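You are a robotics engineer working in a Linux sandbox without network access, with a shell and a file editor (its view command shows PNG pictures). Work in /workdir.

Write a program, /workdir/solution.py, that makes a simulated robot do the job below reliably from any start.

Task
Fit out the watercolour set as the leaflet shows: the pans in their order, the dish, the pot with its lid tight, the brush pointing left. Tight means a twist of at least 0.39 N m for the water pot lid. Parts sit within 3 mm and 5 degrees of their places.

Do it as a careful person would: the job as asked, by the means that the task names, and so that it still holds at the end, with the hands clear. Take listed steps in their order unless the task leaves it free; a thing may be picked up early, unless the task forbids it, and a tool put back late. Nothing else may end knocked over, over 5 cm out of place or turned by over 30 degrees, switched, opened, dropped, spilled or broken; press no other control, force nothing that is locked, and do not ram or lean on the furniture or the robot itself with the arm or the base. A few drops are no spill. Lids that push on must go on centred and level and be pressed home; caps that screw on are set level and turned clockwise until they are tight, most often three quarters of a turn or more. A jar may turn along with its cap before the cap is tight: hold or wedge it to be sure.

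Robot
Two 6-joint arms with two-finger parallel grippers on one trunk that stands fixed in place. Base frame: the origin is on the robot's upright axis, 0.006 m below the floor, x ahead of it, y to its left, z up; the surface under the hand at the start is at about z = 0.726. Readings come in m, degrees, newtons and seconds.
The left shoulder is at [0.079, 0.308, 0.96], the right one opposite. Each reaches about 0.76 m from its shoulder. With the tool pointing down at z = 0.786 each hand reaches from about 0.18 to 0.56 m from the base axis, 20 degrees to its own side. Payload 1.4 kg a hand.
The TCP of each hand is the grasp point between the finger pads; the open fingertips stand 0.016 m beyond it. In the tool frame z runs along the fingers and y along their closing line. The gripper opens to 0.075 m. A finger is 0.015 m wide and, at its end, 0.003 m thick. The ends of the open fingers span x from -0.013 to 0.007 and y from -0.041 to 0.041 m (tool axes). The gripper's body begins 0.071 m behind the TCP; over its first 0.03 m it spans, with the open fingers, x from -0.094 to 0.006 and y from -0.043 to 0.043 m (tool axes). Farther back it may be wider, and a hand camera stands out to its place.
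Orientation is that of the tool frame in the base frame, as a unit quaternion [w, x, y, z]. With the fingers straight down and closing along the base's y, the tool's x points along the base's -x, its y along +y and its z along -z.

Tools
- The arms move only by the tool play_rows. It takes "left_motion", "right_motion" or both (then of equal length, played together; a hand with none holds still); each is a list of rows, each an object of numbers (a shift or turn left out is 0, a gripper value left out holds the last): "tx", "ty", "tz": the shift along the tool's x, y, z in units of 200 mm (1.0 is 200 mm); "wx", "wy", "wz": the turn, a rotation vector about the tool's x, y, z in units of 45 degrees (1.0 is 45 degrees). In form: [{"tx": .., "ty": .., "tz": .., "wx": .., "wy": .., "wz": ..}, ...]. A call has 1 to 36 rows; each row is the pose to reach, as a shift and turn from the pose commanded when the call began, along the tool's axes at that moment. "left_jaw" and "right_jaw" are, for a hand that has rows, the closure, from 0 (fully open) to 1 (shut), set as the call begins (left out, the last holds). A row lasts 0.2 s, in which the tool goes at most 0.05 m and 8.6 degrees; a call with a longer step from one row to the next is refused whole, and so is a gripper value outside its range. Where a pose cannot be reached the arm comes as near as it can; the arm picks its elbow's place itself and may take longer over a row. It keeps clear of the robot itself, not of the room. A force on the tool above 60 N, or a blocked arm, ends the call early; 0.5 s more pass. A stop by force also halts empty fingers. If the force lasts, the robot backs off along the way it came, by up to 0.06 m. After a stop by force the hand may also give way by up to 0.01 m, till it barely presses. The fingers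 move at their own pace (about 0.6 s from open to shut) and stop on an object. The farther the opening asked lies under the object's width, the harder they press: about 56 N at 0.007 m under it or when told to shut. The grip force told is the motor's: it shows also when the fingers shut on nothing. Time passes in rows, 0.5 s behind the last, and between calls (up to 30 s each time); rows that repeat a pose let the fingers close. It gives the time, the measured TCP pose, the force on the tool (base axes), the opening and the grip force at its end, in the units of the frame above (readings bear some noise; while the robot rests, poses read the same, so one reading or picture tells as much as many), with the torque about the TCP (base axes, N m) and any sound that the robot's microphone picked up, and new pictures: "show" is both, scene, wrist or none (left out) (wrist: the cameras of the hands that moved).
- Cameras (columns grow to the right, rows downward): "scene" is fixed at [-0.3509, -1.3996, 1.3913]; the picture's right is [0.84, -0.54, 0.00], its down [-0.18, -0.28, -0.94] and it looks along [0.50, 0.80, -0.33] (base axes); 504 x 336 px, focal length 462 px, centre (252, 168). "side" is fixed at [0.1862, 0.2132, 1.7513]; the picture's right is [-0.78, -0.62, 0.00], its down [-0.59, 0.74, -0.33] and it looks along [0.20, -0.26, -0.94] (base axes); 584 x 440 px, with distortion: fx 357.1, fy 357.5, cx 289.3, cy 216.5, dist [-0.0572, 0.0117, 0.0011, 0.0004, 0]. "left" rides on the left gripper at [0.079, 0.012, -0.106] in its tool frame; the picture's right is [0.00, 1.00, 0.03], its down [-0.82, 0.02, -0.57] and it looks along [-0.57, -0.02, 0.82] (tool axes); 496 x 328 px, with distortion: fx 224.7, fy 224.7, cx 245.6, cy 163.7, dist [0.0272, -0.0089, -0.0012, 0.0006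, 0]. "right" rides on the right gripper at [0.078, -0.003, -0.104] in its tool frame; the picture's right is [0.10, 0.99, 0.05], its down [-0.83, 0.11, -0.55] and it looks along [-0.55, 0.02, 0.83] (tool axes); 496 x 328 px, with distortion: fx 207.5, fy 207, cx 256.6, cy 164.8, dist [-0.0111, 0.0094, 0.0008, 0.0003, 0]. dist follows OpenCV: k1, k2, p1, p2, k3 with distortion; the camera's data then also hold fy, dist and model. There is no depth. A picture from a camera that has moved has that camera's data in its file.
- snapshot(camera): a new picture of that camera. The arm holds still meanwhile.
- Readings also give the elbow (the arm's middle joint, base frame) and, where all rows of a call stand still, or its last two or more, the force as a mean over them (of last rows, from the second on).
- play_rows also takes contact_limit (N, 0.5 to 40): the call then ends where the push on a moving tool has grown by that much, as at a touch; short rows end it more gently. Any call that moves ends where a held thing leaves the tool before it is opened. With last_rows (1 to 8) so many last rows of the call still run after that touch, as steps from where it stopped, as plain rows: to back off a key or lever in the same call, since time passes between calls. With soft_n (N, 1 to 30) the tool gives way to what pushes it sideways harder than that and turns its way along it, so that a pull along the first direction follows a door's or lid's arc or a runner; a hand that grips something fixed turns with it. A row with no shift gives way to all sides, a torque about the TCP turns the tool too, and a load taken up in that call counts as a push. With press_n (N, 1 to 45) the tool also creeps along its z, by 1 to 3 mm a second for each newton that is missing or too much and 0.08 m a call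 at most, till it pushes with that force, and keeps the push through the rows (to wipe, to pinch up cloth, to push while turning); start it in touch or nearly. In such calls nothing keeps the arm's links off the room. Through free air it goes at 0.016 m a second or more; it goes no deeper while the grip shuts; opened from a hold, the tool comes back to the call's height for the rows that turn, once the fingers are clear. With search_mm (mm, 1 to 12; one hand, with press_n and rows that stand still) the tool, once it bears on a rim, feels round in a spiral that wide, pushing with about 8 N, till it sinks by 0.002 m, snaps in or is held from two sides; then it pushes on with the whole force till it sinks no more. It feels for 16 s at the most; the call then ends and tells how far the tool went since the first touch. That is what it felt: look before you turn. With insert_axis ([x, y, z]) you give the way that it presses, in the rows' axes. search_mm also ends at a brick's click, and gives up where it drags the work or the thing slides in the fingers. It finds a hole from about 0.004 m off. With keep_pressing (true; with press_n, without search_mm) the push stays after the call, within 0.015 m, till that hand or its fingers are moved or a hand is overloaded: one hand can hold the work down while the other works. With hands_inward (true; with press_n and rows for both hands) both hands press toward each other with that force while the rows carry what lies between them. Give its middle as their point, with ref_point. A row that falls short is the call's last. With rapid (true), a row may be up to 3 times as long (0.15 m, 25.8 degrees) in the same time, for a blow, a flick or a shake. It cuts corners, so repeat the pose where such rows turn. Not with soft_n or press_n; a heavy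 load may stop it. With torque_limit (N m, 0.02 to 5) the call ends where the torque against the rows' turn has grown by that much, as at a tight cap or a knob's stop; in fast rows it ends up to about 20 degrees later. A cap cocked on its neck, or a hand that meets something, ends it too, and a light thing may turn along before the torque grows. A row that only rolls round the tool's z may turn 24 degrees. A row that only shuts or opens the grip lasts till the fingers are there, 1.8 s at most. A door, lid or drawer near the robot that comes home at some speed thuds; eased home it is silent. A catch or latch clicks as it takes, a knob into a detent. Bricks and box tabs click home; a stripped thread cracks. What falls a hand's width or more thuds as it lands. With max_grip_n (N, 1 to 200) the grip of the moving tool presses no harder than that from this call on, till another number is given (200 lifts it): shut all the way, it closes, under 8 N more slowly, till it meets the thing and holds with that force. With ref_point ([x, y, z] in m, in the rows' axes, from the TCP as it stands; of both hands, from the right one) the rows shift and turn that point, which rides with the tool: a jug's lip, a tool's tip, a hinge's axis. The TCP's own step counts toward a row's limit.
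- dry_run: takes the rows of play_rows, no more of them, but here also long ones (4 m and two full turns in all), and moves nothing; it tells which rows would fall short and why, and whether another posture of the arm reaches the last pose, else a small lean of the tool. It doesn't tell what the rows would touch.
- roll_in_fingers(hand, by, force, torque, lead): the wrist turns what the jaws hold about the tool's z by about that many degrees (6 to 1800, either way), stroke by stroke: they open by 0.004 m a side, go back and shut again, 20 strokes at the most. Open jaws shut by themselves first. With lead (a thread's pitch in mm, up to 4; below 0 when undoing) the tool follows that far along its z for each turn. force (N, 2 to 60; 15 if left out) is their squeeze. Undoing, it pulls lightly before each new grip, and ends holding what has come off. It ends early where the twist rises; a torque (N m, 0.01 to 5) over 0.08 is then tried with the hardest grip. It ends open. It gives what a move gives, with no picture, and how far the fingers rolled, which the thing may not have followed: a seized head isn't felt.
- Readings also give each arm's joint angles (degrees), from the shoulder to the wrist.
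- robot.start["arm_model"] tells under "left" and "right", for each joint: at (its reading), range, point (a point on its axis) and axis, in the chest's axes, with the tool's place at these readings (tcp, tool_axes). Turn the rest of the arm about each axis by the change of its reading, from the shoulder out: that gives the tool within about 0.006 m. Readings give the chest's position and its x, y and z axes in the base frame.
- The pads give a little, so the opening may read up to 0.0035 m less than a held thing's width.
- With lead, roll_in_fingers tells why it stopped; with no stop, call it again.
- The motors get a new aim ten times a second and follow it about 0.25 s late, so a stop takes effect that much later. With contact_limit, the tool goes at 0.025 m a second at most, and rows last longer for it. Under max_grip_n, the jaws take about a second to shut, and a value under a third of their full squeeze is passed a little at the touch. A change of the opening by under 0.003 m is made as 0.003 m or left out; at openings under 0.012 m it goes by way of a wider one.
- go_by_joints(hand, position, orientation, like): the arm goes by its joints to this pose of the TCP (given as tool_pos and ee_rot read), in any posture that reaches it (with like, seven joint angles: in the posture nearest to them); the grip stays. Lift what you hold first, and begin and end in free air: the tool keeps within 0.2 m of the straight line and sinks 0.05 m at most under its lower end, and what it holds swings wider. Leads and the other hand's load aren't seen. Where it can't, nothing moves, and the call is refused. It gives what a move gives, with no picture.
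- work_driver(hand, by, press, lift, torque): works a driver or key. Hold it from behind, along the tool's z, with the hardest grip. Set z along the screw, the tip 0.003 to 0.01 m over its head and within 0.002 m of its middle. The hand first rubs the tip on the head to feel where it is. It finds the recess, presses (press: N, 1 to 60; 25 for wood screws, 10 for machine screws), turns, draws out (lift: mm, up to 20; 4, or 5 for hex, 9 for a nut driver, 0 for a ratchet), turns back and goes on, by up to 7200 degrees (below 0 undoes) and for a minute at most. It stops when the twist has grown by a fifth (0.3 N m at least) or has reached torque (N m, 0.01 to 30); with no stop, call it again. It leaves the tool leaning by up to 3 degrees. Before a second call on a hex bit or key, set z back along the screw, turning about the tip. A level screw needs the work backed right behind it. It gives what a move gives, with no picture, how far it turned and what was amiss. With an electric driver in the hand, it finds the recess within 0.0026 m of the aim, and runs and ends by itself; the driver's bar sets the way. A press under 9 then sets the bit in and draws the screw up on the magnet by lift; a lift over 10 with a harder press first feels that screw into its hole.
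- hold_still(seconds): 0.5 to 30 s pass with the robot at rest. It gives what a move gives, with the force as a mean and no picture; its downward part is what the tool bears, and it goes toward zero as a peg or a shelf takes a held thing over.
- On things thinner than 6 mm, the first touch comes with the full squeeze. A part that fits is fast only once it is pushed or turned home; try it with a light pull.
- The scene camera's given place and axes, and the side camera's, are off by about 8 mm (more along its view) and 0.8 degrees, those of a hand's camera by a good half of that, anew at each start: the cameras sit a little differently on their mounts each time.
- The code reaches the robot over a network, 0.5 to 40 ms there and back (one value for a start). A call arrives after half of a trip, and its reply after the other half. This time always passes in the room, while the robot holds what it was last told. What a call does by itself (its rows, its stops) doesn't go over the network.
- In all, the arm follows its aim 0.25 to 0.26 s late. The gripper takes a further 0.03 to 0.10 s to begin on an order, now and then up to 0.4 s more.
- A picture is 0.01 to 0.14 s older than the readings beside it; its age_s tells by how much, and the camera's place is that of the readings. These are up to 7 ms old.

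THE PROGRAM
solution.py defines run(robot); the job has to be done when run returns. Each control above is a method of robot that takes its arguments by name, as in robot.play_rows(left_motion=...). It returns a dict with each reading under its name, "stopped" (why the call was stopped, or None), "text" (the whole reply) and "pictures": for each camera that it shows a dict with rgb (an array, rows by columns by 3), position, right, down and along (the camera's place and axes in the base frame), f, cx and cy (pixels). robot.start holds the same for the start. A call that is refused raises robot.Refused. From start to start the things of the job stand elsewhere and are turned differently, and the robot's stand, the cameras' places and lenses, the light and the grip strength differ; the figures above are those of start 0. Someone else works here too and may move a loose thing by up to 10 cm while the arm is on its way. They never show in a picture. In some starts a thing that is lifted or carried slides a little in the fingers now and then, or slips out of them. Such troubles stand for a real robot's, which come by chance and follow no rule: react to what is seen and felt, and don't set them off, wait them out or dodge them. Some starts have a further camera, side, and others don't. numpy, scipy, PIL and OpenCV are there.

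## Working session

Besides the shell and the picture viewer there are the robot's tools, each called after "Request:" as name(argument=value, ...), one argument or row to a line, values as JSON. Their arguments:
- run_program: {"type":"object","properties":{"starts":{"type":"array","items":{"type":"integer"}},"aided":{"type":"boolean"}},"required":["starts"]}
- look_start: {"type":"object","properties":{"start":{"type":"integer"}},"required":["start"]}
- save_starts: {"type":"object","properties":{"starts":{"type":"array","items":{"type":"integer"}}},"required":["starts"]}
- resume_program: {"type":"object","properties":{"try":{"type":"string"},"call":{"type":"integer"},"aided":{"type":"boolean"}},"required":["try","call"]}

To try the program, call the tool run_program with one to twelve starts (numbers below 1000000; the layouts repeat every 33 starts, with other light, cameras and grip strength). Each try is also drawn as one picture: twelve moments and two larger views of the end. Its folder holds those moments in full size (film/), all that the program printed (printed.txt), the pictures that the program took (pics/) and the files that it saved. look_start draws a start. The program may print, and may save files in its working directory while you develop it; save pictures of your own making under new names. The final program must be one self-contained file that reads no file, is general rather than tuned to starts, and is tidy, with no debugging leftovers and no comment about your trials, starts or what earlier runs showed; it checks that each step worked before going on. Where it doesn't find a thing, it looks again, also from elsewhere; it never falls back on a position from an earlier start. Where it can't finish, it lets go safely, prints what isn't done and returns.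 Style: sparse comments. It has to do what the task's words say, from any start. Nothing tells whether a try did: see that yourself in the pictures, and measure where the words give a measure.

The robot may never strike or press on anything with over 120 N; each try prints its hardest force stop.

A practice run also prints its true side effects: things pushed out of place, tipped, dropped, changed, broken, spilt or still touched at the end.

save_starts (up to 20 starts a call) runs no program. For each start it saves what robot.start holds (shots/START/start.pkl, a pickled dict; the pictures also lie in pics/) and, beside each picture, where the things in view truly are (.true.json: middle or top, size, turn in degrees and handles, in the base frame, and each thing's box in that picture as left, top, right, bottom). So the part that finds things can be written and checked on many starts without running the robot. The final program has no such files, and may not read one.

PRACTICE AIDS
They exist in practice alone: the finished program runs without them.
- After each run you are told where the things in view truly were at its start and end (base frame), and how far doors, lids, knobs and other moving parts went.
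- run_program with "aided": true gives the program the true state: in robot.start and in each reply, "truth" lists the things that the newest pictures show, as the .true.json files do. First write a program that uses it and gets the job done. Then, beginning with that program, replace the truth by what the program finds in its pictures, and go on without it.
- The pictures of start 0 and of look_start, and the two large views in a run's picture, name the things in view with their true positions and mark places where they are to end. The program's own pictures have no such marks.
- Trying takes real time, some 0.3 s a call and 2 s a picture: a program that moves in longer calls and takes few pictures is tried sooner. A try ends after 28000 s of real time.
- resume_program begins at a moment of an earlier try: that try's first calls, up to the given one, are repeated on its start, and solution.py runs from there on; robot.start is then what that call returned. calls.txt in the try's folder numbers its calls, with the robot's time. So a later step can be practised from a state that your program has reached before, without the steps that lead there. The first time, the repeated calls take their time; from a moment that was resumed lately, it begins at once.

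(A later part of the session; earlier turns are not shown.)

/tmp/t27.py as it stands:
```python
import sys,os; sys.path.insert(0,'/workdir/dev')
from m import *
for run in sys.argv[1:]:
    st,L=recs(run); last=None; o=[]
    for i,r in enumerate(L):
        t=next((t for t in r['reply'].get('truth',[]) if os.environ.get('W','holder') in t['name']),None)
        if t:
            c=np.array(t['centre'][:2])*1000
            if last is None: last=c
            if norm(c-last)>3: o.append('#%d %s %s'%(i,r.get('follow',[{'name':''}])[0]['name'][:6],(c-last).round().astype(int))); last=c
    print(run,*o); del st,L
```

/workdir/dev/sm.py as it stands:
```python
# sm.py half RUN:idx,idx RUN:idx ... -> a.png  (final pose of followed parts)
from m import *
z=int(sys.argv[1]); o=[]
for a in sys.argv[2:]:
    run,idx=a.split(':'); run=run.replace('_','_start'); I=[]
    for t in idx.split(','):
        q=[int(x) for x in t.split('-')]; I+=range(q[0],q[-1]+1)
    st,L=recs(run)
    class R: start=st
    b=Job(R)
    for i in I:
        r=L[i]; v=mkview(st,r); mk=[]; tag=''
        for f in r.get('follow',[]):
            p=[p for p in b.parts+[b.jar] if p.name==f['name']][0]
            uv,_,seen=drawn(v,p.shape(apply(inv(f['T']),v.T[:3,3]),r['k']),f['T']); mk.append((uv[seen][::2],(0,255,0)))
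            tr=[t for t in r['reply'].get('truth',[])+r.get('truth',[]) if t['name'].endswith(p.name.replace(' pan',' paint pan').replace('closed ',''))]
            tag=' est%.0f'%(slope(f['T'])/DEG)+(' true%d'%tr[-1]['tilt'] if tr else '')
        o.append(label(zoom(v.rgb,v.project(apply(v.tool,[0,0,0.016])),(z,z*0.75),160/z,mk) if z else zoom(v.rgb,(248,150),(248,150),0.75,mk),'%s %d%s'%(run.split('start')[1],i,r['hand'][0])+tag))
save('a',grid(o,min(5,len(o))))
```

```bash
cd /workdir/dev; python3 sm.py 0 032_109:306,312,325,274 2>&1 | tail -2; R=$(cd ../runs; ls -d 032_*); python3 /tmp/t27.py $R 2>&1 | cut -c1-260 | head -30; echo; W=board python3 /tmp/t27.py $R 2>&1 | cut -c1-200 | head -20
```

```text
032_start109 #71 orange [ 3 -1] #200  [ 5 -5]
032_start114
032_start116 #62 yellow [-3  1] #72 orange [-4  0] #129 green  [4 2]
032_start70 #80 red pa [4 4] #91 purple [-1 -3] #135 black  [ 3 -1]
032_start84 #187  [3 2]
032_start85 #148 lid [3 2]

032_start109
032_start114
032_start116
032_start70
032_start84
032_start85
```

View /workdir/dev/a.png

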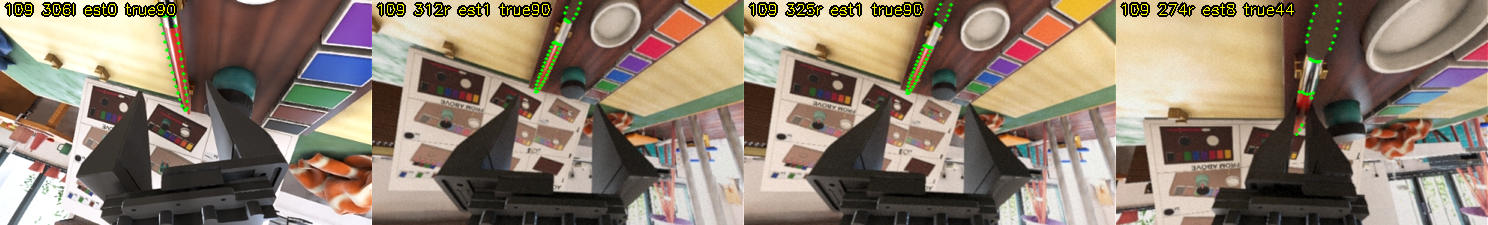

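```bash
cd /workdir/dev; cat src/30_edges.py src/40_shapes.py
```

```text
# ---------------------------------------------------------------- edge fitting
# An edge model has one row per sample: point, tangent, direction to the inner side,
# the change of colour on going inward (zero: any), a label, and whether it is a glossy outline.

DARKER, LIGHTER, ANY = -np.ones(3) / 3, np.ones(3) / 3, np.zeros(3)
BLEED = 0.5  # Blur moves an edge toward its darker side, by about this many pixels at full contrast.


def edges(points, tangent, inward, change, label=0):
    out = np.zeros((len(points), 14))
    out[:, :3], out[:, 3:6], out[:, 6:9], out[:, 9:12], out[:, 12] = points, tangent, inward, change, label
    return out


def line(a, b, inward, change, step, label=0, trim=0.0):
    a, b = np.asarray(a, float), np.asarray(b, float)
    along, length = unit(b - a), norm(b - a) - 2 * trim
    n = max(1, int(round(length / step)))
    return edges(a + np.outer(trim + (np.arange(n) + 0.5) / n * length, along), along, inward, change, label)


def ring(centre, radius, change, n=36, label=0):
    a = np.arange(n) * 2 * np.pi / n
    out = np.column_stack([np.cos(a), np.sin(a), 0 * a])
    return edges(np.asarray(centre) + radius * out, np.cross(EZ, out), -out, change, label)


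def rectangle(centre, hx, hy, change, step, label=0, trim=0.0):
    corners = np.asarray(centre) + np.array([[hx, hy, 0], [-hx, hy, 0], [-hx, -hy, 0], [hx, -hy, 0]])
    return np.vstack([line(corners[i], corners[(i + 1) % 4], inward, change, step, label, trim)
                      for i, inward in enumerate((-EY, EX, EY, -EX))])


def facing(model, eye):
    """How squarely an upright outer wall at each sample faces the eye (below 0: away from it)."""
    return -np.sum(model[:, 6:9] * unit(eye - model[:, :3]), 1)


def scaled(model, k, origin=0.0):
    model = np.vstack(model) if isinstance(model, list) else model.copy()
    model[:, :3] = model[:, :3] * k + origin
    return model


def glossy(model, blur=1.0):
    """A glossy body mirrors the ground along its outline, so its width in a picture tells little."""
    return np.column_stack([model[:, :13], np.ones(len(model)) * blur])


def drawn(view, model, T):
    """Where the samples fall in the picture, their normals there, and which can be seen."""
    C = inv(view.T) @ T
    P = apply(C, model[:, :3])
    uv = view.lens(P)
    along = unit(view.lens(P + 1e-4 * model[:, 3:6] @ C[:3, :3].T) - uv)
    inward = view.lens(P + 1e-4 * model[:, 6:9] @ C[:3, :3].T) - uv
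    normal = along[:, ::-1] * [1, -1]
    normal *= np.where(np.sum(normal * inward, 1) < 0, -1, 1)[:, None]
    return uv, normal, view.sees(uv, 3) & (P[:, 2] > 0.03)


def find_edges(view, model, T, reach):
    """For each sample the likeliest edge along its normal, with that edge's strength and its step in brightness."""
    uv, normal, seen = drawn(view, model, T)
    steps = np.arange(-np.ceil(2 * reach) - 2, np.ceil(2 * reach) + 3) / 2
    grid = uv[:, None] + steps[:, None] * normal[:, None]
    side = normal[:, None, ::-1] * [1, -1]
    colour = sum(view.sample(grid + k * side) for k in (-1, 0, 1)) / 3
    change, steps = colour[:, 2:] - colour[:, :-2], steps[1:-1]
    response = np.where(model[:, 9:12].any(1)[:, None], np.einsum("nkc,nc->nk", change, model[:, 9:12]),
                        norm(change) / 1.7)
    response /= colour.mean((1, 2))[:, None] + 30
    left, mid, right = response[:, :-2], response[:, 1:-1], response[:, 2:]
    peaks = np.where((mid >= left) & (mid > right), np.maximum(mid, 0), 0)
    k = np.argmax(peaks * np.exp(-0.5 * (steps[1:-1] / (0.7 * reach)) ** 2), 1)
    i = np.arange(len(k))
    bend = np.minimum(left[i, k] - 2 * mid[i, k] + right[i, k], -1e-6)
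    offset = steps[1:-1][k] + np.clip(0.25 * (left[i, k] - right[i, k]) / bend, -0.5, 0.5)
    target = uv + offset[:, None] * normal
    outer, inner = [view.sample(target + d * normal).mean(1) + 5 for d in (-1.5, 1.5)]
    return target, normal, peaks[i, k] * seen, (inner - outer) / (inner + outer), seen


def sweep(view, model, T, moves):
    """How well the model matches the picture when shifted by each of the moves."""
    uv, normal, seen = drawn(view, model, T)
    near = (np.abs(uv - view.c) < [view.w * 0.62, view.h * 0.62]).all(1)
    near &= np.cumsum(near) % max(1, near.sum() // 130) == 0
    if near.sum() < 5:
        return np.zeros(len(moves))
    model, normal = model[near], normal[near]
    scores = []
    for some in np.array_split(moves, len(moves) // 1000 + 1):
        uv = view.project(apply(T, model[:, :3])[None] + some[:, None])
        change = sum(view.sample(uv, view.slopes()[k]) * normal[:, k, None].astype(np.float32) for k in (0, 1))
        response = np.where(model[:, 9:12].any(1), np.einsum("mnc,nc->mn", change, model[:, 9:12]), norm(change) / 2.5)
        scores.append((np.tanh(response / 0.06) * view.sees(uv)).mean(1))
    return np.concatenate(scores)


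class Fit:
    """support is the share of the samples that lie on edges; least is that share in the worst direction."""

    def __init__(self, T, support=0.0, least=0.0, count=0, closeness=0.0, data=None):
        self.T, self.support, self.least, self.count, self.closeness, self.data = T, support, least, count, closeness, data


def likely_starts(view, shape, T, search, turns, plane):
    """The few shifts within the plane, and turns, of T at which the shape matches best."""
    model = shape(apply(inv(T), view.T[:3, 3]))
    seen = drawn(view, model, T)[2]
    middle = apply(T, model[seen, :3].mean(0)) if seen.any() else T[:3, 3]
    step = max(1.5 * norm(middle - view.T[:3, 3]) / view.f[0], search / 16)
    span = np.arange(-np.ceil(search / step), np.ceil(search / step) + 1) * step
    moves = np.array([(x, y) for x in span for y in span if np.hypot(x, y) <= search + step / 2]) @ plane[:3, :2].T
    starts = [shift(middle) @ turn(EZ * a) @ shift(-middle) @ T for a in turns]
    scores = np.array([sweep(view, shape(apply(inv(start), view.T[:3, 3])), start, moves) for start in starts])
    score = scores.max(0) - 0.02 * (norm(moves) / search) ** 2
    least = score.max() - 0.35 * abs(score.max())
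    for _ in range(3):
        if score.max() >= least:
            i = score.argmax()
            yield shift(moves[i]) @ starts[scores[:, i].argmax()]
            score[norm(moves - moves[i]) < 3.1 * step] = -np.inf


def pull_onto_edges(view, shape, T, prior, sigma, reaches):
    axes = block_diag(prior[:3, :3], prior[:3, :3], 1, 1)
    weight_prior, usual = axes / np.r_[sigma, 0.1, 1.5] ** 2 @ axes.T, np.array([BLEED, 0])
    bias = usual
    for reach in reaches:
        model = shape(apply(inv(T), view.T[:3, 3]))
        target, normal, strength, contrast, seen = find_edges(view, model, T, reach)
        good = strength > 0.012
        if good.sum() < 8:
            return Fit(T)
        expected = normal[seen].T @ normal[seen] + 0.1 * np.eye(2)
        P, normal, target = model[good, :3], normal[good], target[good]
        trust, biased = np.minimum(strength[good] / 0.07, 1.0), np.column_stack([contrast, model[:, 13]])[good]
        for _ in range(4):
            W = apply(T, P)
            now = view.project(W)
            error = np.sum((target - now) * normal, 1) + biased @ bias
            J = np.column_stack([np.sum((view.project(W + 1e-5 * e) - now) * normal, 1) for e in np.eye(3)]) / 1e-5
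            J = np.hstack([J, np.cross(W - T[:3, 3], J), -biased])
            w = trust / (1 + (error / (0.35 * reach)) ** 2) / 0.6 ** 2
            d = np.linalg.solve(J.T @ (J * w[:, None]) + weight_prior,
                                J.T @ (w * error) - weight_prior @ np.r_[gap_between(prior, T), bias - usual])
            T, bias = nudge(T, d), bias + d[6:]
        error = error - J @ d
    agree = (np.abs(error) < 0.9) & (trust > 0.3)
    closeness = np.exp(-2 * error[agree] ** 2).sum() / seen.sum()
    least = np.linalg.eigvals(np.linalg.solve(expected, normal[agree].T @ normal[agree])).real.min()
    return Fit(T, agree.sum() / seen.sum(), least, int(agree.sum()), closeness, (model[good], target, error, trust))


def closest(fits):
    return max(fits, key=lambda fit: fit.closeness * min(fit.count, 30))


def fit_pose(view, shape, T, sigma, search=0.0, turns=(0,), reaches=(3, 2, 1.5), plane=np.eye(4)):
    """Fit shape(eye), an edge model, to the picture; sigma tells how far its pose may lie from T, in T's axes."""
    starts = likely_starts(view, shape, T, search, turns, plane) if search else [T]
    return closest(pull_onto_edges(view, shape, start, T, sigma, reaches) for start in starts)
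# ---------------------------------------------------------------- shapes (mm, at scale 1)

FINGER_OUTER = np.array([[6.3, 2.3, 16], [6.4, 3.4, 10], [6.7, 5.07, 0], [6.85, 6.23, -8], [7, 7.75, -14],
                         [7.2, 12.24, -25], [7.5, 17.33, -38], [7.7, 21, -48], [7.7, 22, -64]])
FINGER_INNER = np.array([[6.3, 0, 16], [-5.4, 0, 16], [-9.4, 0, 12], [-19.6, 0, 0], [-28.2, 0, -14],
                         [-37.4, 0, -28], [-60, 0, -45], [-95, 0, -52]])

HOLDER_X, HOLDER_Y, HOLDER_Z = 135.0, 84.75, 21.0
POCKET_PITCH, POCKET_X, POCKET_Y, POCKET_ROW = 31.87, 14.0, 21.72, 50.15
DISH_SEAT, DISH_SEAT_R = (-53.1, -17.4), 26.7
POT_SEAT, POT_SEAT_R = (53.1, -17.4), 21.8
CRADLE_XS, CRADLE_Y, CRADLE_Z = (-27.1, 65.7), -68.55, 13.5
BRASSIER, BROWNER = np.array([0.2, 0.6, -0.7]), np.array([0.8, -1.2, -0.1])


def finger_outlines(gap):
    for side in (-1, 1):
        yield side, *[(part + [0, gap / 2 / MM, 0]) * [1, side, 1] for part in (FINGER_OUTER, FINGER_INNER)]


def finger_shape(gap):
    parts = []
    for side, outer, inner in finger_outlines(gap):
        parts += [line(outer[i], outer[i + 1], -side * EY, DARKER, norm(outer[i] - outer[i + 1]) / 5) for i in range(6)]
        parts += [line(inner[i], inner[i + 1], side * EY, DARKER, norm(inner[i] - inner[i + 1]) / 4) for i in range(5)]
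        parts.append(edges([(outer[0] + inner[0]) / 2] * 4, EY, -EZ, DARKER))
    return scaled(parts, MM)


def blank(view, points, margin=2):
    """Mark the part of the picture that these points cover as hidden."""
    hull = cv2.convexHull(np.rint(view.project(points)).astype(np.int32))
    cv2.fillConvexPoly(view.free, hull, 0)
    cv2.polylines(view.free, [hull], True, 0, 2 * margin)


def blank_gripper(view, tool, gap):
    for _, outer, inner in finger_outlines(gap):
        blank(view, apply(tool, np.vstack([outer[:5], inner]) * MM))
        blank(view, apply(tool, np.vstack([outer[4:], inner[4:]]) * MM))
    wide = gap / 2 / MM + 26
    blank(view, apply(tool, np.array(list(itertools.product((-90, 8), (-wide, wide), (-63, -95)))) * MM))


def pocket_middle(i):
    return np.array([(i - 3.5) * POCKET_PITCH, POCKET_ROW, 0])


def holder_shape(eye, k):
    """The holder's frame lies in its top face, with the pockets toward +y and the dish toward -x."""
    top = rectangle((0, 0, 0), HOLDER_X, HOLDER_Y, ANY, 2.5, 20, 3)
    wall = facing(top, eye / k)
    foot = top[wall > 0.03]
    foot[:, 2], foot[:, 9:12], foot[:, 12] = -HOLDER_Z, BROWNER, 21
    top[wall > 0, 9:12] = LIGHTER
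    parts = [top[(wall < 0.02) | (wall > 0.25)], foot]
    parts += [rectangle(pocket_middle(i), POCKET_X, POCKET_Y, DARKER, 5, i, 3) for i in range(8)]
    parts += [ring((*DISH_SEAT, 0), DISH_SEAT_R, DARKER, 54, 8), ring((*POT_SEAT, 0), POT_SEAT_R, DARKER, 48, 9)]
    for x, side in itertools.product(CRADLE_XS, (-1, 1)):
        floor, post = np.array([x + 4 * side, CRADLE_Y, 7.6]), np.array([x, CRADLE_Y + 9.5 * side, CRADLE_Z])
        post = line(post - 3 * EX, post + 3 * EX, -side * EY, BRASSIER, 1.2, 10)
        parts += [line(floor - 5 * EY, floor + 5 * EY, -side * EX, BRASSIER, 1.5, 10), post[facing(post, eye / k) < 0.05]]
    return scaled(parts, k)


WHITER, TEALER = np.array([0.25, 0.2, 0.55]), np.array([-1.0, 0.3, 0.6])
PAN_X, PAN_Y, PAN_Z = 13.52, 21.22, 13.6
DISH_R, DISH_Z = 26.04, 17.36
LID_R, LID_Z = 21.6, 12.53
POT_R, POT_Z, JAR_Z = 21.22, 48.2, 52.0
DISH_PROFILE = np.array([[0.5, DISH_R], [16.5, 25.8]])  # depth under the top, radius
LID_PROFILE = np.array([[0.3, LID_R], [LID_Z, LID_R]])
POT_PROFILE = np.array([[0.1, 17.8], [8, 17], [17, POT_R], [45, 21]])
FOOT_PROFILE = np.array([[0, 19.6], [1.6, 21], [30, POT_R]])
WHOLE_POT = np.vstack([POT_PROFILE, [[POT_Z - 1.6, 21], [POT_Z, 19.6]]])
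WHOLE_JAR = np.vstack([LID_PROFILE, [LID_Z + 0.1, 17.5], WHOLE_POT[2:] + [JAR_Z - POT_Z, 0]])
BRUSH_R = 5.55
BRUSH_PROFILE = np.array([[-96.4, 0.2], [-88, 4.2], [-80, 5.4], [-72, 5.9], [-65.5, 4.7], [-34.4, 4.95], [10, 5.5],
                          [45, 5.2], [70, 4.55], [96.4, 2.4]])
BOARD_X, BOARD_Y, BOARD_Z, REST_Z = 125.0, 337.5, 8.8, 14.5


def paint_shape(eye, k, ink):
    paint = rectangle((0, 0, 0), 11.52, 19.38, ink, 1.6, 0, 1.5)
    paint[facing(paint, eye / k) > 0, 2] = -0.3
    return scaled(paint, k)


def pan_shape(eye, k, ink):
    shell = rectangle((0, 0, -0.3), PAN_X, PAN_Y, WHITER, 2.2, 1, 2)
    wall = facing(shell, eye / k)
    shell[wall > 0.05, :3] += 0.3 * shell[wall > 0.05, 6:9] - 12.45 * EZ
    parts = [shell[wall > -0.45]]
    for sx, sy in itertools.product((-1, 1), repeat=2):
        shows_side, shows_end = sx * eye[0] > PAN_X * k, sy * eye[1] > PAN_Y * k
        if shows_side != shows_end:
            parts.append(line((sx * PAN_X, sy * PAN_Y, 0), (sx * (PAN_X - 0.3), sy * (PAN_Y - 0.3), -13),
                              -sy * EY if shows_side else -sx * EX, WHITER, 1.6, 2, 1.5))
    return np.vstack([paint_shape(eye, k, ink), scaled(parts, k)])


def pan_top_shape(k):
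    return scaled(rectangle((0, 0, -0.1), PAN_X, PAN_Y, LIGHTER, 1.8, 0, 1.5), k)


def backlit_pan_shape(eye, k, ink):
    """Against the light the walls are dark, and glare whitens the far side of the paint."""
    model = pan_shape(eye, k, ink)
    walls = model[(model[:, 12] > 0) & (model[:, 2] < -k)]
    walls[:, 9:12] = DARKER
    return np.vstack([model[(model[:, 12] == 0) & (facing(model, eye) > -0.3)], pan_top_shape(k), walls])


def silhouette(profile, eye, change, label=0, n=72):
    """The outline of a turned body, as seen from somewhere above it."""
    depth = np.linspace(profile[0, 0], profile[-1, 0], 40)
    radius = np.interp(depth, *profile.T)
    out = ring((0, 0, 0), 1, ANY, 180)[np.arange(181) % 180, :3]
    i = np.argmax((radius - (out @ eye)[:, None]) / (max(eye[2], 1) + depth), 1)
    P = out * radius[i, None] - np.outer(depth[i], EZ)
    walked = np.r_[0, np.cumsum(norm(np.cross(np.diff(P, axis=0), unit(eye))))]
    at = lambda t: np.column_stack([np.interp((np.arange(n) + t) / n * walked[-1], walked, c) for c in P.T])
    return edges(at(0.5), unit(at(1) - at(0)), -unit(at(0.5) * [1, 1, 0]), change, label)


def dish_shape(eye, k):
    lip = ring((0, 0, -0.5), 25.86, WHITER, 60)
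    return scaled([ring((0, 0, -0.5), 22.9, -WHITER, 60), lip[facing(lip, eye / k) > 0.2],
                   silhouette(DISH_PROFILE, eye / k, WHITER)], k)


def shaded_dish_shape(eye, k):
    """Under the gripper the far side of the lip turns grey, and the wall mirrors the ground."""
    inner, outer = ring((0, 0, -0.5), 22.9, -WHITER, 72), ring((0, 0, -0.5), 25.9, WHITER, 72)
    wall, body = facing(outer, eye / k), silhouette(DISH_PROFILE, eye / k, ANY, 1, 48)
    outer[wall < -0.15, 9:12] = ANY
    return scaled([inner[(wall > -0.15) | (np.arange(72) % 4 == 0)], outer, glossy(body[body[:, 2] < -8])], k)


def lid_shape(eye, k, change=DARKER):
    return scaled(silhouette(LID_PROFILE, eye / k, change), k)


def glossy_lid_shape(eye, k):
    """Glare can make the lid's top lighter than the holder, and lighter than the lid's own wall."""
    top = ring((0, 0, -0.2), LID_R - 0.2, LIGHTER, 36, 1)
    return np.vstack([lid_shape(eye, k, ANY), scaled(top[facing(top, eye / k) > 0.2], k)])


def pot_shape(eye, k):
    """The glaze mirrors the ground near the foot, so only the lip and the sides are of use."""
    body, mouth = silhouette(POT_PROFILE, eye / k, TEALER, 1, 84), ring((0, 0, 0), 14.88, DARKER, 48)
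    wall = facing(mouth, eye / k)
    return scaled([mouth, ring((0, 0, -0.1), 17.87, TEALER, 48, 1)[wall < -0.25],
                   ring((0, 0, 0), 17.55, LIGHTER, 48, 1)[wall > 0.3], glossy(body[np.abs(body[:, 2] + 28) < 11])], k)


def jar_shape(eye, k, lid=lid_shape):
    down = (JAR_Z - POT_Z) * EZ
    body = silhouette(POT_PROFILE, eye / k + down, TEALER, 1, 84)
    return np.vstack([lid(eye, k), scaled(glossy(body[np.abs(body[:, 2] + 32) < 8]), k, -down * k)])


def foot_shape(eye, k):
    """The pot seen from below, in a frame that lies in its bottom and points down."""
    body = silhouette(FOOT_PROFILE, eye / k, (-0.7, -0.1, -0.2), 0, 96)
    return scaled(body[body[:, 2] > -29], k)


def brush_shape(eye, k):
    """The brush's x runs from the hair to the end of the handle. What is seen at a low angle gets few samples."""
    toward, red = unit(eye * [0, 1, 1]), (0.5, -0.9, -0.1)
    across, off = np.cross(EX, toward), norm(eye[1:]) / k
    first, last, *marks = np.arctan2(np.array([-92, 94, -65.5, -34.4, 96.2]) - eye[0] / k, off)
    even = eye[0] / k + off * np.tan(np.linspace(first, last, 48))
    parts = []
    for xs, change, label in ((even[even > -32], red, 0), (even[even < -67], DARKER, 1)):
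        radius = np.interp(xs, *BRUSH_PROFILE.T)
        parts += [glossy(edges(np.outer(xs, EX) + np.outer(radius * side, across), EX, -side * across, change, label),
                         30 * radius / np.hypot(xs - eye[0] / k, off)) for side in (-1, 1)]
    counts = np.rint(16 * (np.cos(marks) / np.cos(marks).max()) ** 3).astype(int)
    for n, (x, radius, inward, change) in zip(counts, ((-65.5, 4.7, -EX, DARKER), (-34.4, 5, EX, red), (96.2, 1, -EX, red))):
        a = np.linspace(-0.6, 0.6, n)[:, None]
        out = np.cos(a) * toward + np.sin(a) * across
        parts.append(edges(x * EX + radius * out, np.cross(EX, out), inward, change, 2))
    return scaled(parts, k)


def hull(points, eye, change, n=80):
    """The outline of a convex body that lies about the origin."""
    P = (points - eye) @ swing(unit(eye), EZ).T
    uv = P[:, :2] / P[:, 2:]
    loop = cv2.convexHull(uv.astype(np.float32), returnPoints=False).ravel()
    loop = np.r_[loop, loop[0]]
    walked = np.r_[0, np.cumsum(norm(np.diff(uv[loop], axis=0)))]
    at = lambda t: np.column_stack([np.interp((np.arange(n) + t) / n * walked[-1], walked, c) for c in points[loop].T])
    return edges(at(0.5), unit(at(0.6) - at(0.4)), -unit(at(0.5)), change)


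def board_shape(eye, k):
    return scaled(rectangle((0, 0, 0), BOARD_X, BOARD_Y, (0.8, 0.1, 0.1), 8, 0, 5), k)
```

```bash
cd /workdir/dev; cat src/65_parts.py; cat /tmp/t19.py
```

```text
# ---------------------------------------------------------------- parts

TIP = np.array([0.5, 0, 10.15]) * MM  # the middle of the fingertip, which reaches TIP_R beyond it
TIP_R = 5.85 * MM


def grip_pose(depth, pitch, yaw=0.0, along=0.0):
    """The tool in a part's frame, its tips reaching this deep and leaning about the closing line."""
    corner = TIP_R * (np.cos(pitch) + abs(np.sin(pitch)) + 1) / 2
    return shift(along, 0, corner - depth) @ turn(EZ * yaw) @ turn(-EY * pitch) @ pose(DOWN) @ shift(-TIP)


class Grip:
    def __init__(self, T, width, cost, spare=7 * MM, neat=True):
        self.T, self.width, self.cost, self.opening, self.neat = T, width, cost, width + 2 * spare, neat


class Part:
    """A round part. Its frame lies in the middle of its top; sizes are in mm at scale 1.

    rim is where its foot meets the mouth of its seat, in the holder's frame; from there it sinks by depth.
    Each of paths leads the low edge of its tilted foot in: height over the rim, push past its place, share of the tilt."""
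    period, tries, plain, vague, tip, squeeze, push, leeway = 0.0, 6, 0.55, 0, 11.0, 40, 1.5, 6
    give, play = 6, np.array([12, 12, 0.03])  # how freely a fit may shift it along its axes, and turn it about them
    swings = (0,)  # how it may come to hang from the fingers on the way

    def __init__(self, name):
        self.name, self.T, self.home, self.taken_from = name, None, None, None
        self.failures, self.last_hold, self.failed_holds = 0, None, []
        self.upright, self.as_it_lies, self.falls = self, self, []

    def shape(self, eye, k):
        return self.outline(eye, k)

    def shapes(self):
        return [self.shape]

    def guesses(self, view, T, k):
        return [T]

    def turns(self):
        """The turns that leave the part looking the same."""
        return [turn(EZ * a * DEG) for a in range(0, 360, 15)]

    def entries(self, sight):
        """Ways to slide it into its seat, each with the tilt that goes with it. The camera is least sure along its sight."""
        return [(way, np.cross(EZ, way) * self.tip * DEG) for way in np.outer((1, -1), unit(sight * [1, 1, 0]))]

    def low_edge(self, way, k):
        return shift((np.sign(self.tip) * way * (*self.half, 0) - self.height * EZ) * k)

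    def clamped(self, T):
        """Its pose in the tool's frame, once the jaws have centred and squared it."""
        return pose(swing(T[:3, 2], T[:3, 2] * [1, 0, 1]) @ T[:3, :3], T[:3, 3] * [1, 0, 1])

    def grips(self, k):
        return [Grip(grip_pose(self.bite * MM, pitch * DEG), 2 * self.half[1] * k, ((pitch - 8) / 30) ** 2)
                for pitch in (-30, -20, -10, 0, 10, 20, 28, 35, 42, 48)]

    def box(self, T, k):
        return T @ shift(0, 0, -self.height / 2 * k), np.r_[self.half, self.height / 2] * k, not self.period

    def points(self, k):
        T, half, is_round = self.box(np.eye(4), k)
        rim = ring((0, 0, 0), half[0], ANY, 12) if is_round else rectangle((0, 0, 0), *half[:2], ANY, 7 * MM, 0, -3 * MM)
        return apply(T, np.vstack([rim[:, :3] + side * half[2] * EZ for side in (-1, 1)]))

    def sunk(self, k):
        """How deep in its seat the part is let go, with the fingertips clear of the holder."""
        return min(self.depth * k, self.height * k - (self.bite + 2) * MM)

    def seat(self, k, above=None):
        """The part's pose in the holder's frame: seated, or with its foot this high above the rim."""
        return shift(np.add(self.rim, (0, 0, self.height)) * k + EZ * (-self.depth * k if above is None else above))


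class Pan(Part):
    half, height, depth, bite = (PAN_X, PAN_Y), PAN_Z, 6.0, 6.3
    period, tries, plain, play = np.pi, 24, 0.75, np.array([12, 12, 8])
    paths = [((4, -2.2, 1), (-2.9, -2.2, 1), (-4.2, 3, 1), (-5.5, 5.5, 0.5), (-6.5, 8, 0.45), (-6, 6, 0))] * 2
    paths.append(((4, -2.2, 0.6), (-4.5, -2.2, 0.6), (-5.5, 4, 0.6), (-6.5, 7, 0.5), (-6, 5, 0)))
    check = staticmethod(looks_like_pan)

    def __init__(self, paint):
        super().__init__(paint + " pan")
        ink = np.array(PAINTS[paint]) - 0.8
        self.paint, self.ink, self.rim = paint, 1.2 * ink / np.abs(ink).sum(), None
        self.unlike = np.full(len(PAINTS), 0.15)  # how unlike each paint it looked in its plainest view

    def outline(self, eye, k):
        return paint_shape(eye, k, self.ink)

    def shape(self, eye, k):
        return pan_shape(eye, k, self.ink)

    def shapes(self):
        return [self.shape, functools.partial(backlit_pan_shape, ink=self.ink)]

    def turns(self):
        return [np.eye(4), turn(EZ * np.pi)]

    def entries(self, sight):
        return [(np.array([x, y, 0]), np.array([-7 * y, 11 * x, 0]) * DEG) for x, y in itertools.product((-1, 1), repeat=2)]

    def clamped(self, T):
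        across = T[:3, np.abs(T[1, :2]).argmax()]
        return pose(swing(across, across * EY) @ T[:3, :3], T[:3, 3] * [1, 0, 1])

    def grips(self, k):
        """By the ends or by the sides; a far pan also nearer to one edge, or askew so that the jaws square it."""
        grips = []
        for yaw, half, near, cost in ((0, PAN_Y, 5, 0), (90, PAN_X, 12, 0.5)):
            ways = [(pitch, 0, 0) for pitch in (-34, -30, -20, -10, 0, 10, 20, 28, 35, 42)]
            ways += itertools.product((-39, -36, -32, -26), (-near, -near - 4), [0])
            ways += itertools.product((30, 34, 38, 41, 44, 47, 50), [near], (0, -18, 18))
            for pitch, along, askew in ways:
                T = turn(EZ * yaw * DEG) @ grip_pose(self.bite * MM, pitch * DEG, askew * DEG, -along * MM)
                grips.append(Grip(T, 2 * half * k, ((pitch - 8) / 30) ** 2 + cost + 0.6 * abs(along) / near + 2 * bool(askew),
                                  (5 + 6 * bool(askew)) * MM, not along))
        return grips


class PalePan(Pan):
    """Glare can make the paint as light as the rim. Then only the outer outline shows."""

    def outline(self, eye, k):
        return pan_top_shape(k)


class Dish(Part):
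    half, height, depth, bite, rim = (DISH_R, DISH_R), DISH_Z, 5.5, 9.0, (*DISH_SEAT, 0)
    outline, shape, check = staticmethod(dish_shape), staticmethod(shaded_dish_shape), staticmethod(looks_like_dish)
    paths = [((4, -2.6, 0.6), (-4.5, -2.6, 0.6), (-5.5, 4, 0.55), (-6.3, 8.5, 0.3), (-6, 6.5, 0))] * 2
    paths.append(((4, -2.4, 1), (-2.6, -2.4, 1), (-4.2, 3.5, 1), (-5.5, 5.5, 0.4), (-6.3, 7, 0.3), (-6, 5.5, 0)))


class Pot(Part):
    half, height, depth, bite, rim = (POT_R, POT_R), POT_Z, 13.4, 25.0, (*POT_SEAT, 0)
    outline, check, squeeze = staticmethod(pot_shape), staticmethod(looks_like_pot), 200
    paths = [((4, -2.6, 1), (-3, -2.6, 1), (-7, -2.2, 1), (-9, 3, 1), (-9.5, 3, 0))] * 3


class Lid(Part):
    half, height, depth, bite, rim = (LID_R, LID_R), LID_Z, 5.8, 9.0, (*POT_SEAT, POT_Z - Pot.depth)
    outline, check, tip, squeeze, push = staticmethod(lid_shape), staticmethod(looks_like_lid), -10, 200, 0.5
    paths = [((4, -3, 1), (-2.9, -3, 1), (-4, 2.8, 1), (-4.3, 2.5, 0))] * 3

    def shape(self, eye, k):
        return glossy_lid_shape(eye, k)

    def sunk(self, k):
        return self.depth * k


class Jar(Part):
    """The pot with its lid screwed on."""
    half, height, depth, bite, rim, squeeze = Lid.half, JAR_Z, Pot.depth, Lid.bite, Pot.rim, Lid.squeeze
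    outline, check, paths = staticmethod(jar_shape), staticmethod(looks_like_lid), Pot.paths

    def shape(self, eye, k):
        return jar_shape(eye, k, glossy_lid_shape)


class Brush(Part):
    """Its frame lies in its middle."""
    half, height, depth, bite, rim = (96.4, BRUSH_R), BRUSH_R, 6.0, 7.0, (20.6, CRADLE_Y, CRADLE_Z)
    period, leeway, paths = 2 * np.pi, 1.3, [((4, 0, 0), (-3, 0, 0))] * 3
    give, play, swings = np.array([6, 6, 1]), np.array([0.03, 6, 8]), (-35, 0, 35)
    outline, check = staticmethod(brush_shape), staticmethod(looks_like_brush)

    def sunk(self, k):
        return self.depth * k

    def guesses(self, view, T, k):
        """Either way round, about the middle of the red stretch."""
        xs = np.arange(-100, 160, 2.0)
        red = np.tanh(redness(view.sample(view.project(apply(T, np.outer(xs, EX) * k)))))
        middle = xs[np.convolve(red, np.ones(65), "same").argmax()]
        return [T @ shift(middle * k, 0, 0) @ turn(EZ * a) @ shift(-31 * k, 0, 0) for a in (0, np.pi)]

    def turns(self):
        return [turn(EX * a * DEG) for a in range(-48, 49, 8)]

    def entries(self, sight):
        return [(np.zeros(3), np.zeros(3))]

    def clamped(self, T):
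        x = unit(T[:3, 0] * [1, 0, 1])
        y = -np.sign(x[0]) * EY
        return pose(np.column_stack([x, y, np.cross(x, y)]), T[:3, 3] * [1, 0, 1])

    def grips(self, k):
        """The camera looks down on the ferrule or on the end of the handle. Off its rests it allows only a short bite."""
        ways = itertools.product(((0, 0), (np.pi, 28 * k)), (-15, 0, 10, 20, 30, 38), (0, 3))
        return [Grip(shift(x, 0, 0) @ grip_pose((self.bite - less) * MM, pitch * DEG, yaw), 2 * BRUSH_R * k,
                     ((pitch - 8) / 30) ** 2 + 0.4 * less + 0.2 * bool(x)) for (yaw, x), pitch, less in ways]

    def box(self, T, k):
        return T, np.r_[self.half, BRUSH_R] * k, False


class Fallen(Part):
    """A part that has fallen over. Its frame lies in its middle; a quarter turn that brings x up makes it the righted one."""
    period, vague, grasp, clamped = 2 * np.pi, 14, (5, 0, 5), Pan.clamped
    give, play = np.array([6, 6, 0.5]), np.array([0.03, 0.03, 8])

    def __init__(self, righted, size, leans=(-40, 54), yaw=0.0):
        super().__init__("fallen " + righted.upright.name)
        self.righted, self.upright, self.leans, self.yaw = righted, righted.upright, leans, yaw
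        self.half, self.height, self.bite, self.squeeze = size[:2], size[2], size[2] + 5, righted.squeeze
        self.upright.falls.append(self)

    def quarter(self, k):
        return shift(self.half[0] * k * EX * (self.righted is self.upright)) @ turn(EY * np.pi / 2) @ turn(EZ * self.yaw)

    def shape(self, eye, k):
        model = self.outline(eye, k)
        model[:, 9:12] = ANY
        return model

    def shapes(self):
        return [self.outline, self.shape]

    def guesses(self, view, T, k):
        return [T, T @ turn(EZ * np.pi)]

    def turns(self):
        return [np.eye(4)]

    def grips(self, k):
        """Leaning toward the side that is to come up, or from above to lay it elsewhere."""
        ways = [(np.pi * (pitch > 0), pitch) for pitch in self.leans] + list(itertools.product((0, np.pi), (-20, 0, 20, 35)))
        return [Grip(shift(np.array(self.grasp) * k) @ turn(EZ * yaw) @ turn(-EY * pitch * DEG) @ pose(DOWN) @ shift(-TIP),
                     2 * self.half[1] * k, 3 * (pitch > 40), neat=pitch in self.leans) for yaw, pitch in ways]

    def box(self, T, k):
        return T, np.r_[self.half, self.height] * k, False


class FallenPan(Fallen):
    """On a side or an end, with the paint toward +x."""
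    plain, tries = 0.7, 8

    def outline(self, eye, k):
        model = hull(np.array(list(itertools.product((-k, k), repeat=3))) * (*self.half, self.height), eye, WHITER)
        model[model[:, 2] < -0.5 * self.height * k, 9:12] = ANY
        return model

    def face(self, view, T, k, normal):
        spots = np.array(list(itertools.product((-0.5, 0, 0.5), repeat=3))) * (1 - np.abs(normal)) + normal
        return colours_at(view, T, spots * (*self.half, self.height) * k) / view.hand.white

    def white_on_top(self, view, T, k):
        top = self.face(view, T, k, EZ)
        return is_white(np.median(top, 0)) and top.std(0).mean() < 0.045

    def check(self, view, T, k):
        toward = unit(apply(inv(T), view.T[:3, 3]))[0]
        top, side = (np.median(self.face(view, T, k, normal), 0) + 0.01 for normal in (EZ, np.sign(toward) * EX))
        painted = np.min(side / top) < max(0.42, 0.8 * np.max(side / top))
        return self.white_on_top(view, T, k) and painted == (toward > 0)


class UpturnedPan(FallenPan):
    period, turns, guesses, check = np.pi, Pan.turns, Part.guesses, FallenPan.white_on_top


class FallenPot(Fallen):
    """On its side, with its top toward +x."""
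    grasp = (3, 0, -1)

    def __init__(self, righted, profile):
        super().__init__(righted, (righted.height / 2, POT_R, POT_R), (-40, 50, 54))
        self.profile = profile

    def outline(self, eye, k):
        rings = [ring((0, 0, self.half[0] - depth), radius, ANY, 48)[:, 2::-1] for depth, radius in self.profile]
        model = hull(np.vstack(rings), eye / k, TEALER)
        depth = self.half[0] - model[:, 0]
        model[:, 1:3] = unit(model[:, 1:3]) * np.interp(depth, *self.profile.T)[:, None]
        model[(depth < LID_Z) & (self.profile is WHOLE_JAR), 9:13] = 0, 0, 0, 1
        return scaled(model, k)

    def check(self, view, T, k):
        return is_teal(*np.median(colours_at(view, T, ring((-4, 0, 0), 12, ANY, 24) * k), 0))


class UpturnedPot(Fallen):
    period, grasp, turns, guesses, clamped, check = 0.0, (0, 0, 6), Part.turns, Part.guesses, Part.clamped, FallenPot.check

    def outline(self, eye, k):
        body = silhouette(FOOT_PROFILE, eye / k - self.height * EZ, TEALER, 0, 72)
        return scaled(body[body[:, 2] > -29], k, self.height * k * EZ)


def distances(points, box):
    """How far the points lie from a box or an upright cylinder; below 0 inside it."""
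    T, half, is_round = box
    P = np.abs(apply(inv(T), points))
    if is_round:
        P[..., 0], P[..., 1] = norm(P[..., :2]), 0
    P -= half
    return norm(np.maximum(P, 0)) + np.minimum(P.max(-1), 0)


def clearance(points, boxes, margin=0.0):
    return min((np.min(distances(points, box) - margin) for box in boxes), default=np.inf)
import sys,os; sys.path.insert(0,'/workdir/dev')
from m import *
runs=[os.path.basename(r) for r in sorted(glob.glob('/workdir/runs/031_start*'))]
for run in runs[int(sys.argv[1])::2]:
    txt=open(rundir(run)+'/notes.txt').read(); g=re.search(r'#(\d+) plan brush',txt)
    if not g: continue
    i0=int(g[1]); st,L=recs(run); k=next(x['k'] for x in L if 'k' in x); o=[]
    end=[int(x) for x in re.findall(r'#(\d+) HOME brush',txt)]; end=end[0] if end else i0+25
    pickle.dump((st,i0,L[i0:(310 if run=='029_start35' else end+1)],k,txt),open('/tmp/sv/brush_%s.pkl'%run,'wb'))
    def tr(i):
        T={t['name']:t for t in L[i]['reply'].get('truth',[])}
        if 'red paint brush' not in T or 'walnut paint holder' not in T: return np.nan
        t=T['walnut paint holder']; return (rot(-EZ*t['yaw']*DEG)@(np.array(T['red paint brush']['centre'])-t['centre']))[0]*1000-19.5*k*1000
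    for i,d in re.findall(r'#(\d+) AT \[(.*?)\].*\n.*DONE',txt):
        if i0<int(i)<=end: o.append('%.1f/%.1f'%(float(d.split()[0]),tr(int(i))))
    for i,d in re.findall(r'#(\d+) HOME brush .*\[(.*?)\]',txt): o.append('H%.1f/%.1f'%(float(d.split()[0]),tr(int(i))))
    hs=[float(s) for i,s in re.findall(r'#(\d+) holder (\S+)',txt) if i0<int(i)<=end]
    print(run[1:3]+run[9:].rjust(3),int(heading(L[end].get('follow',[{'holder':np.eye(4)}])[0]['holder'])/DEG),L[end]['hand'][0],'%.2f'%min(hs or [0]),*o); del st,L
```

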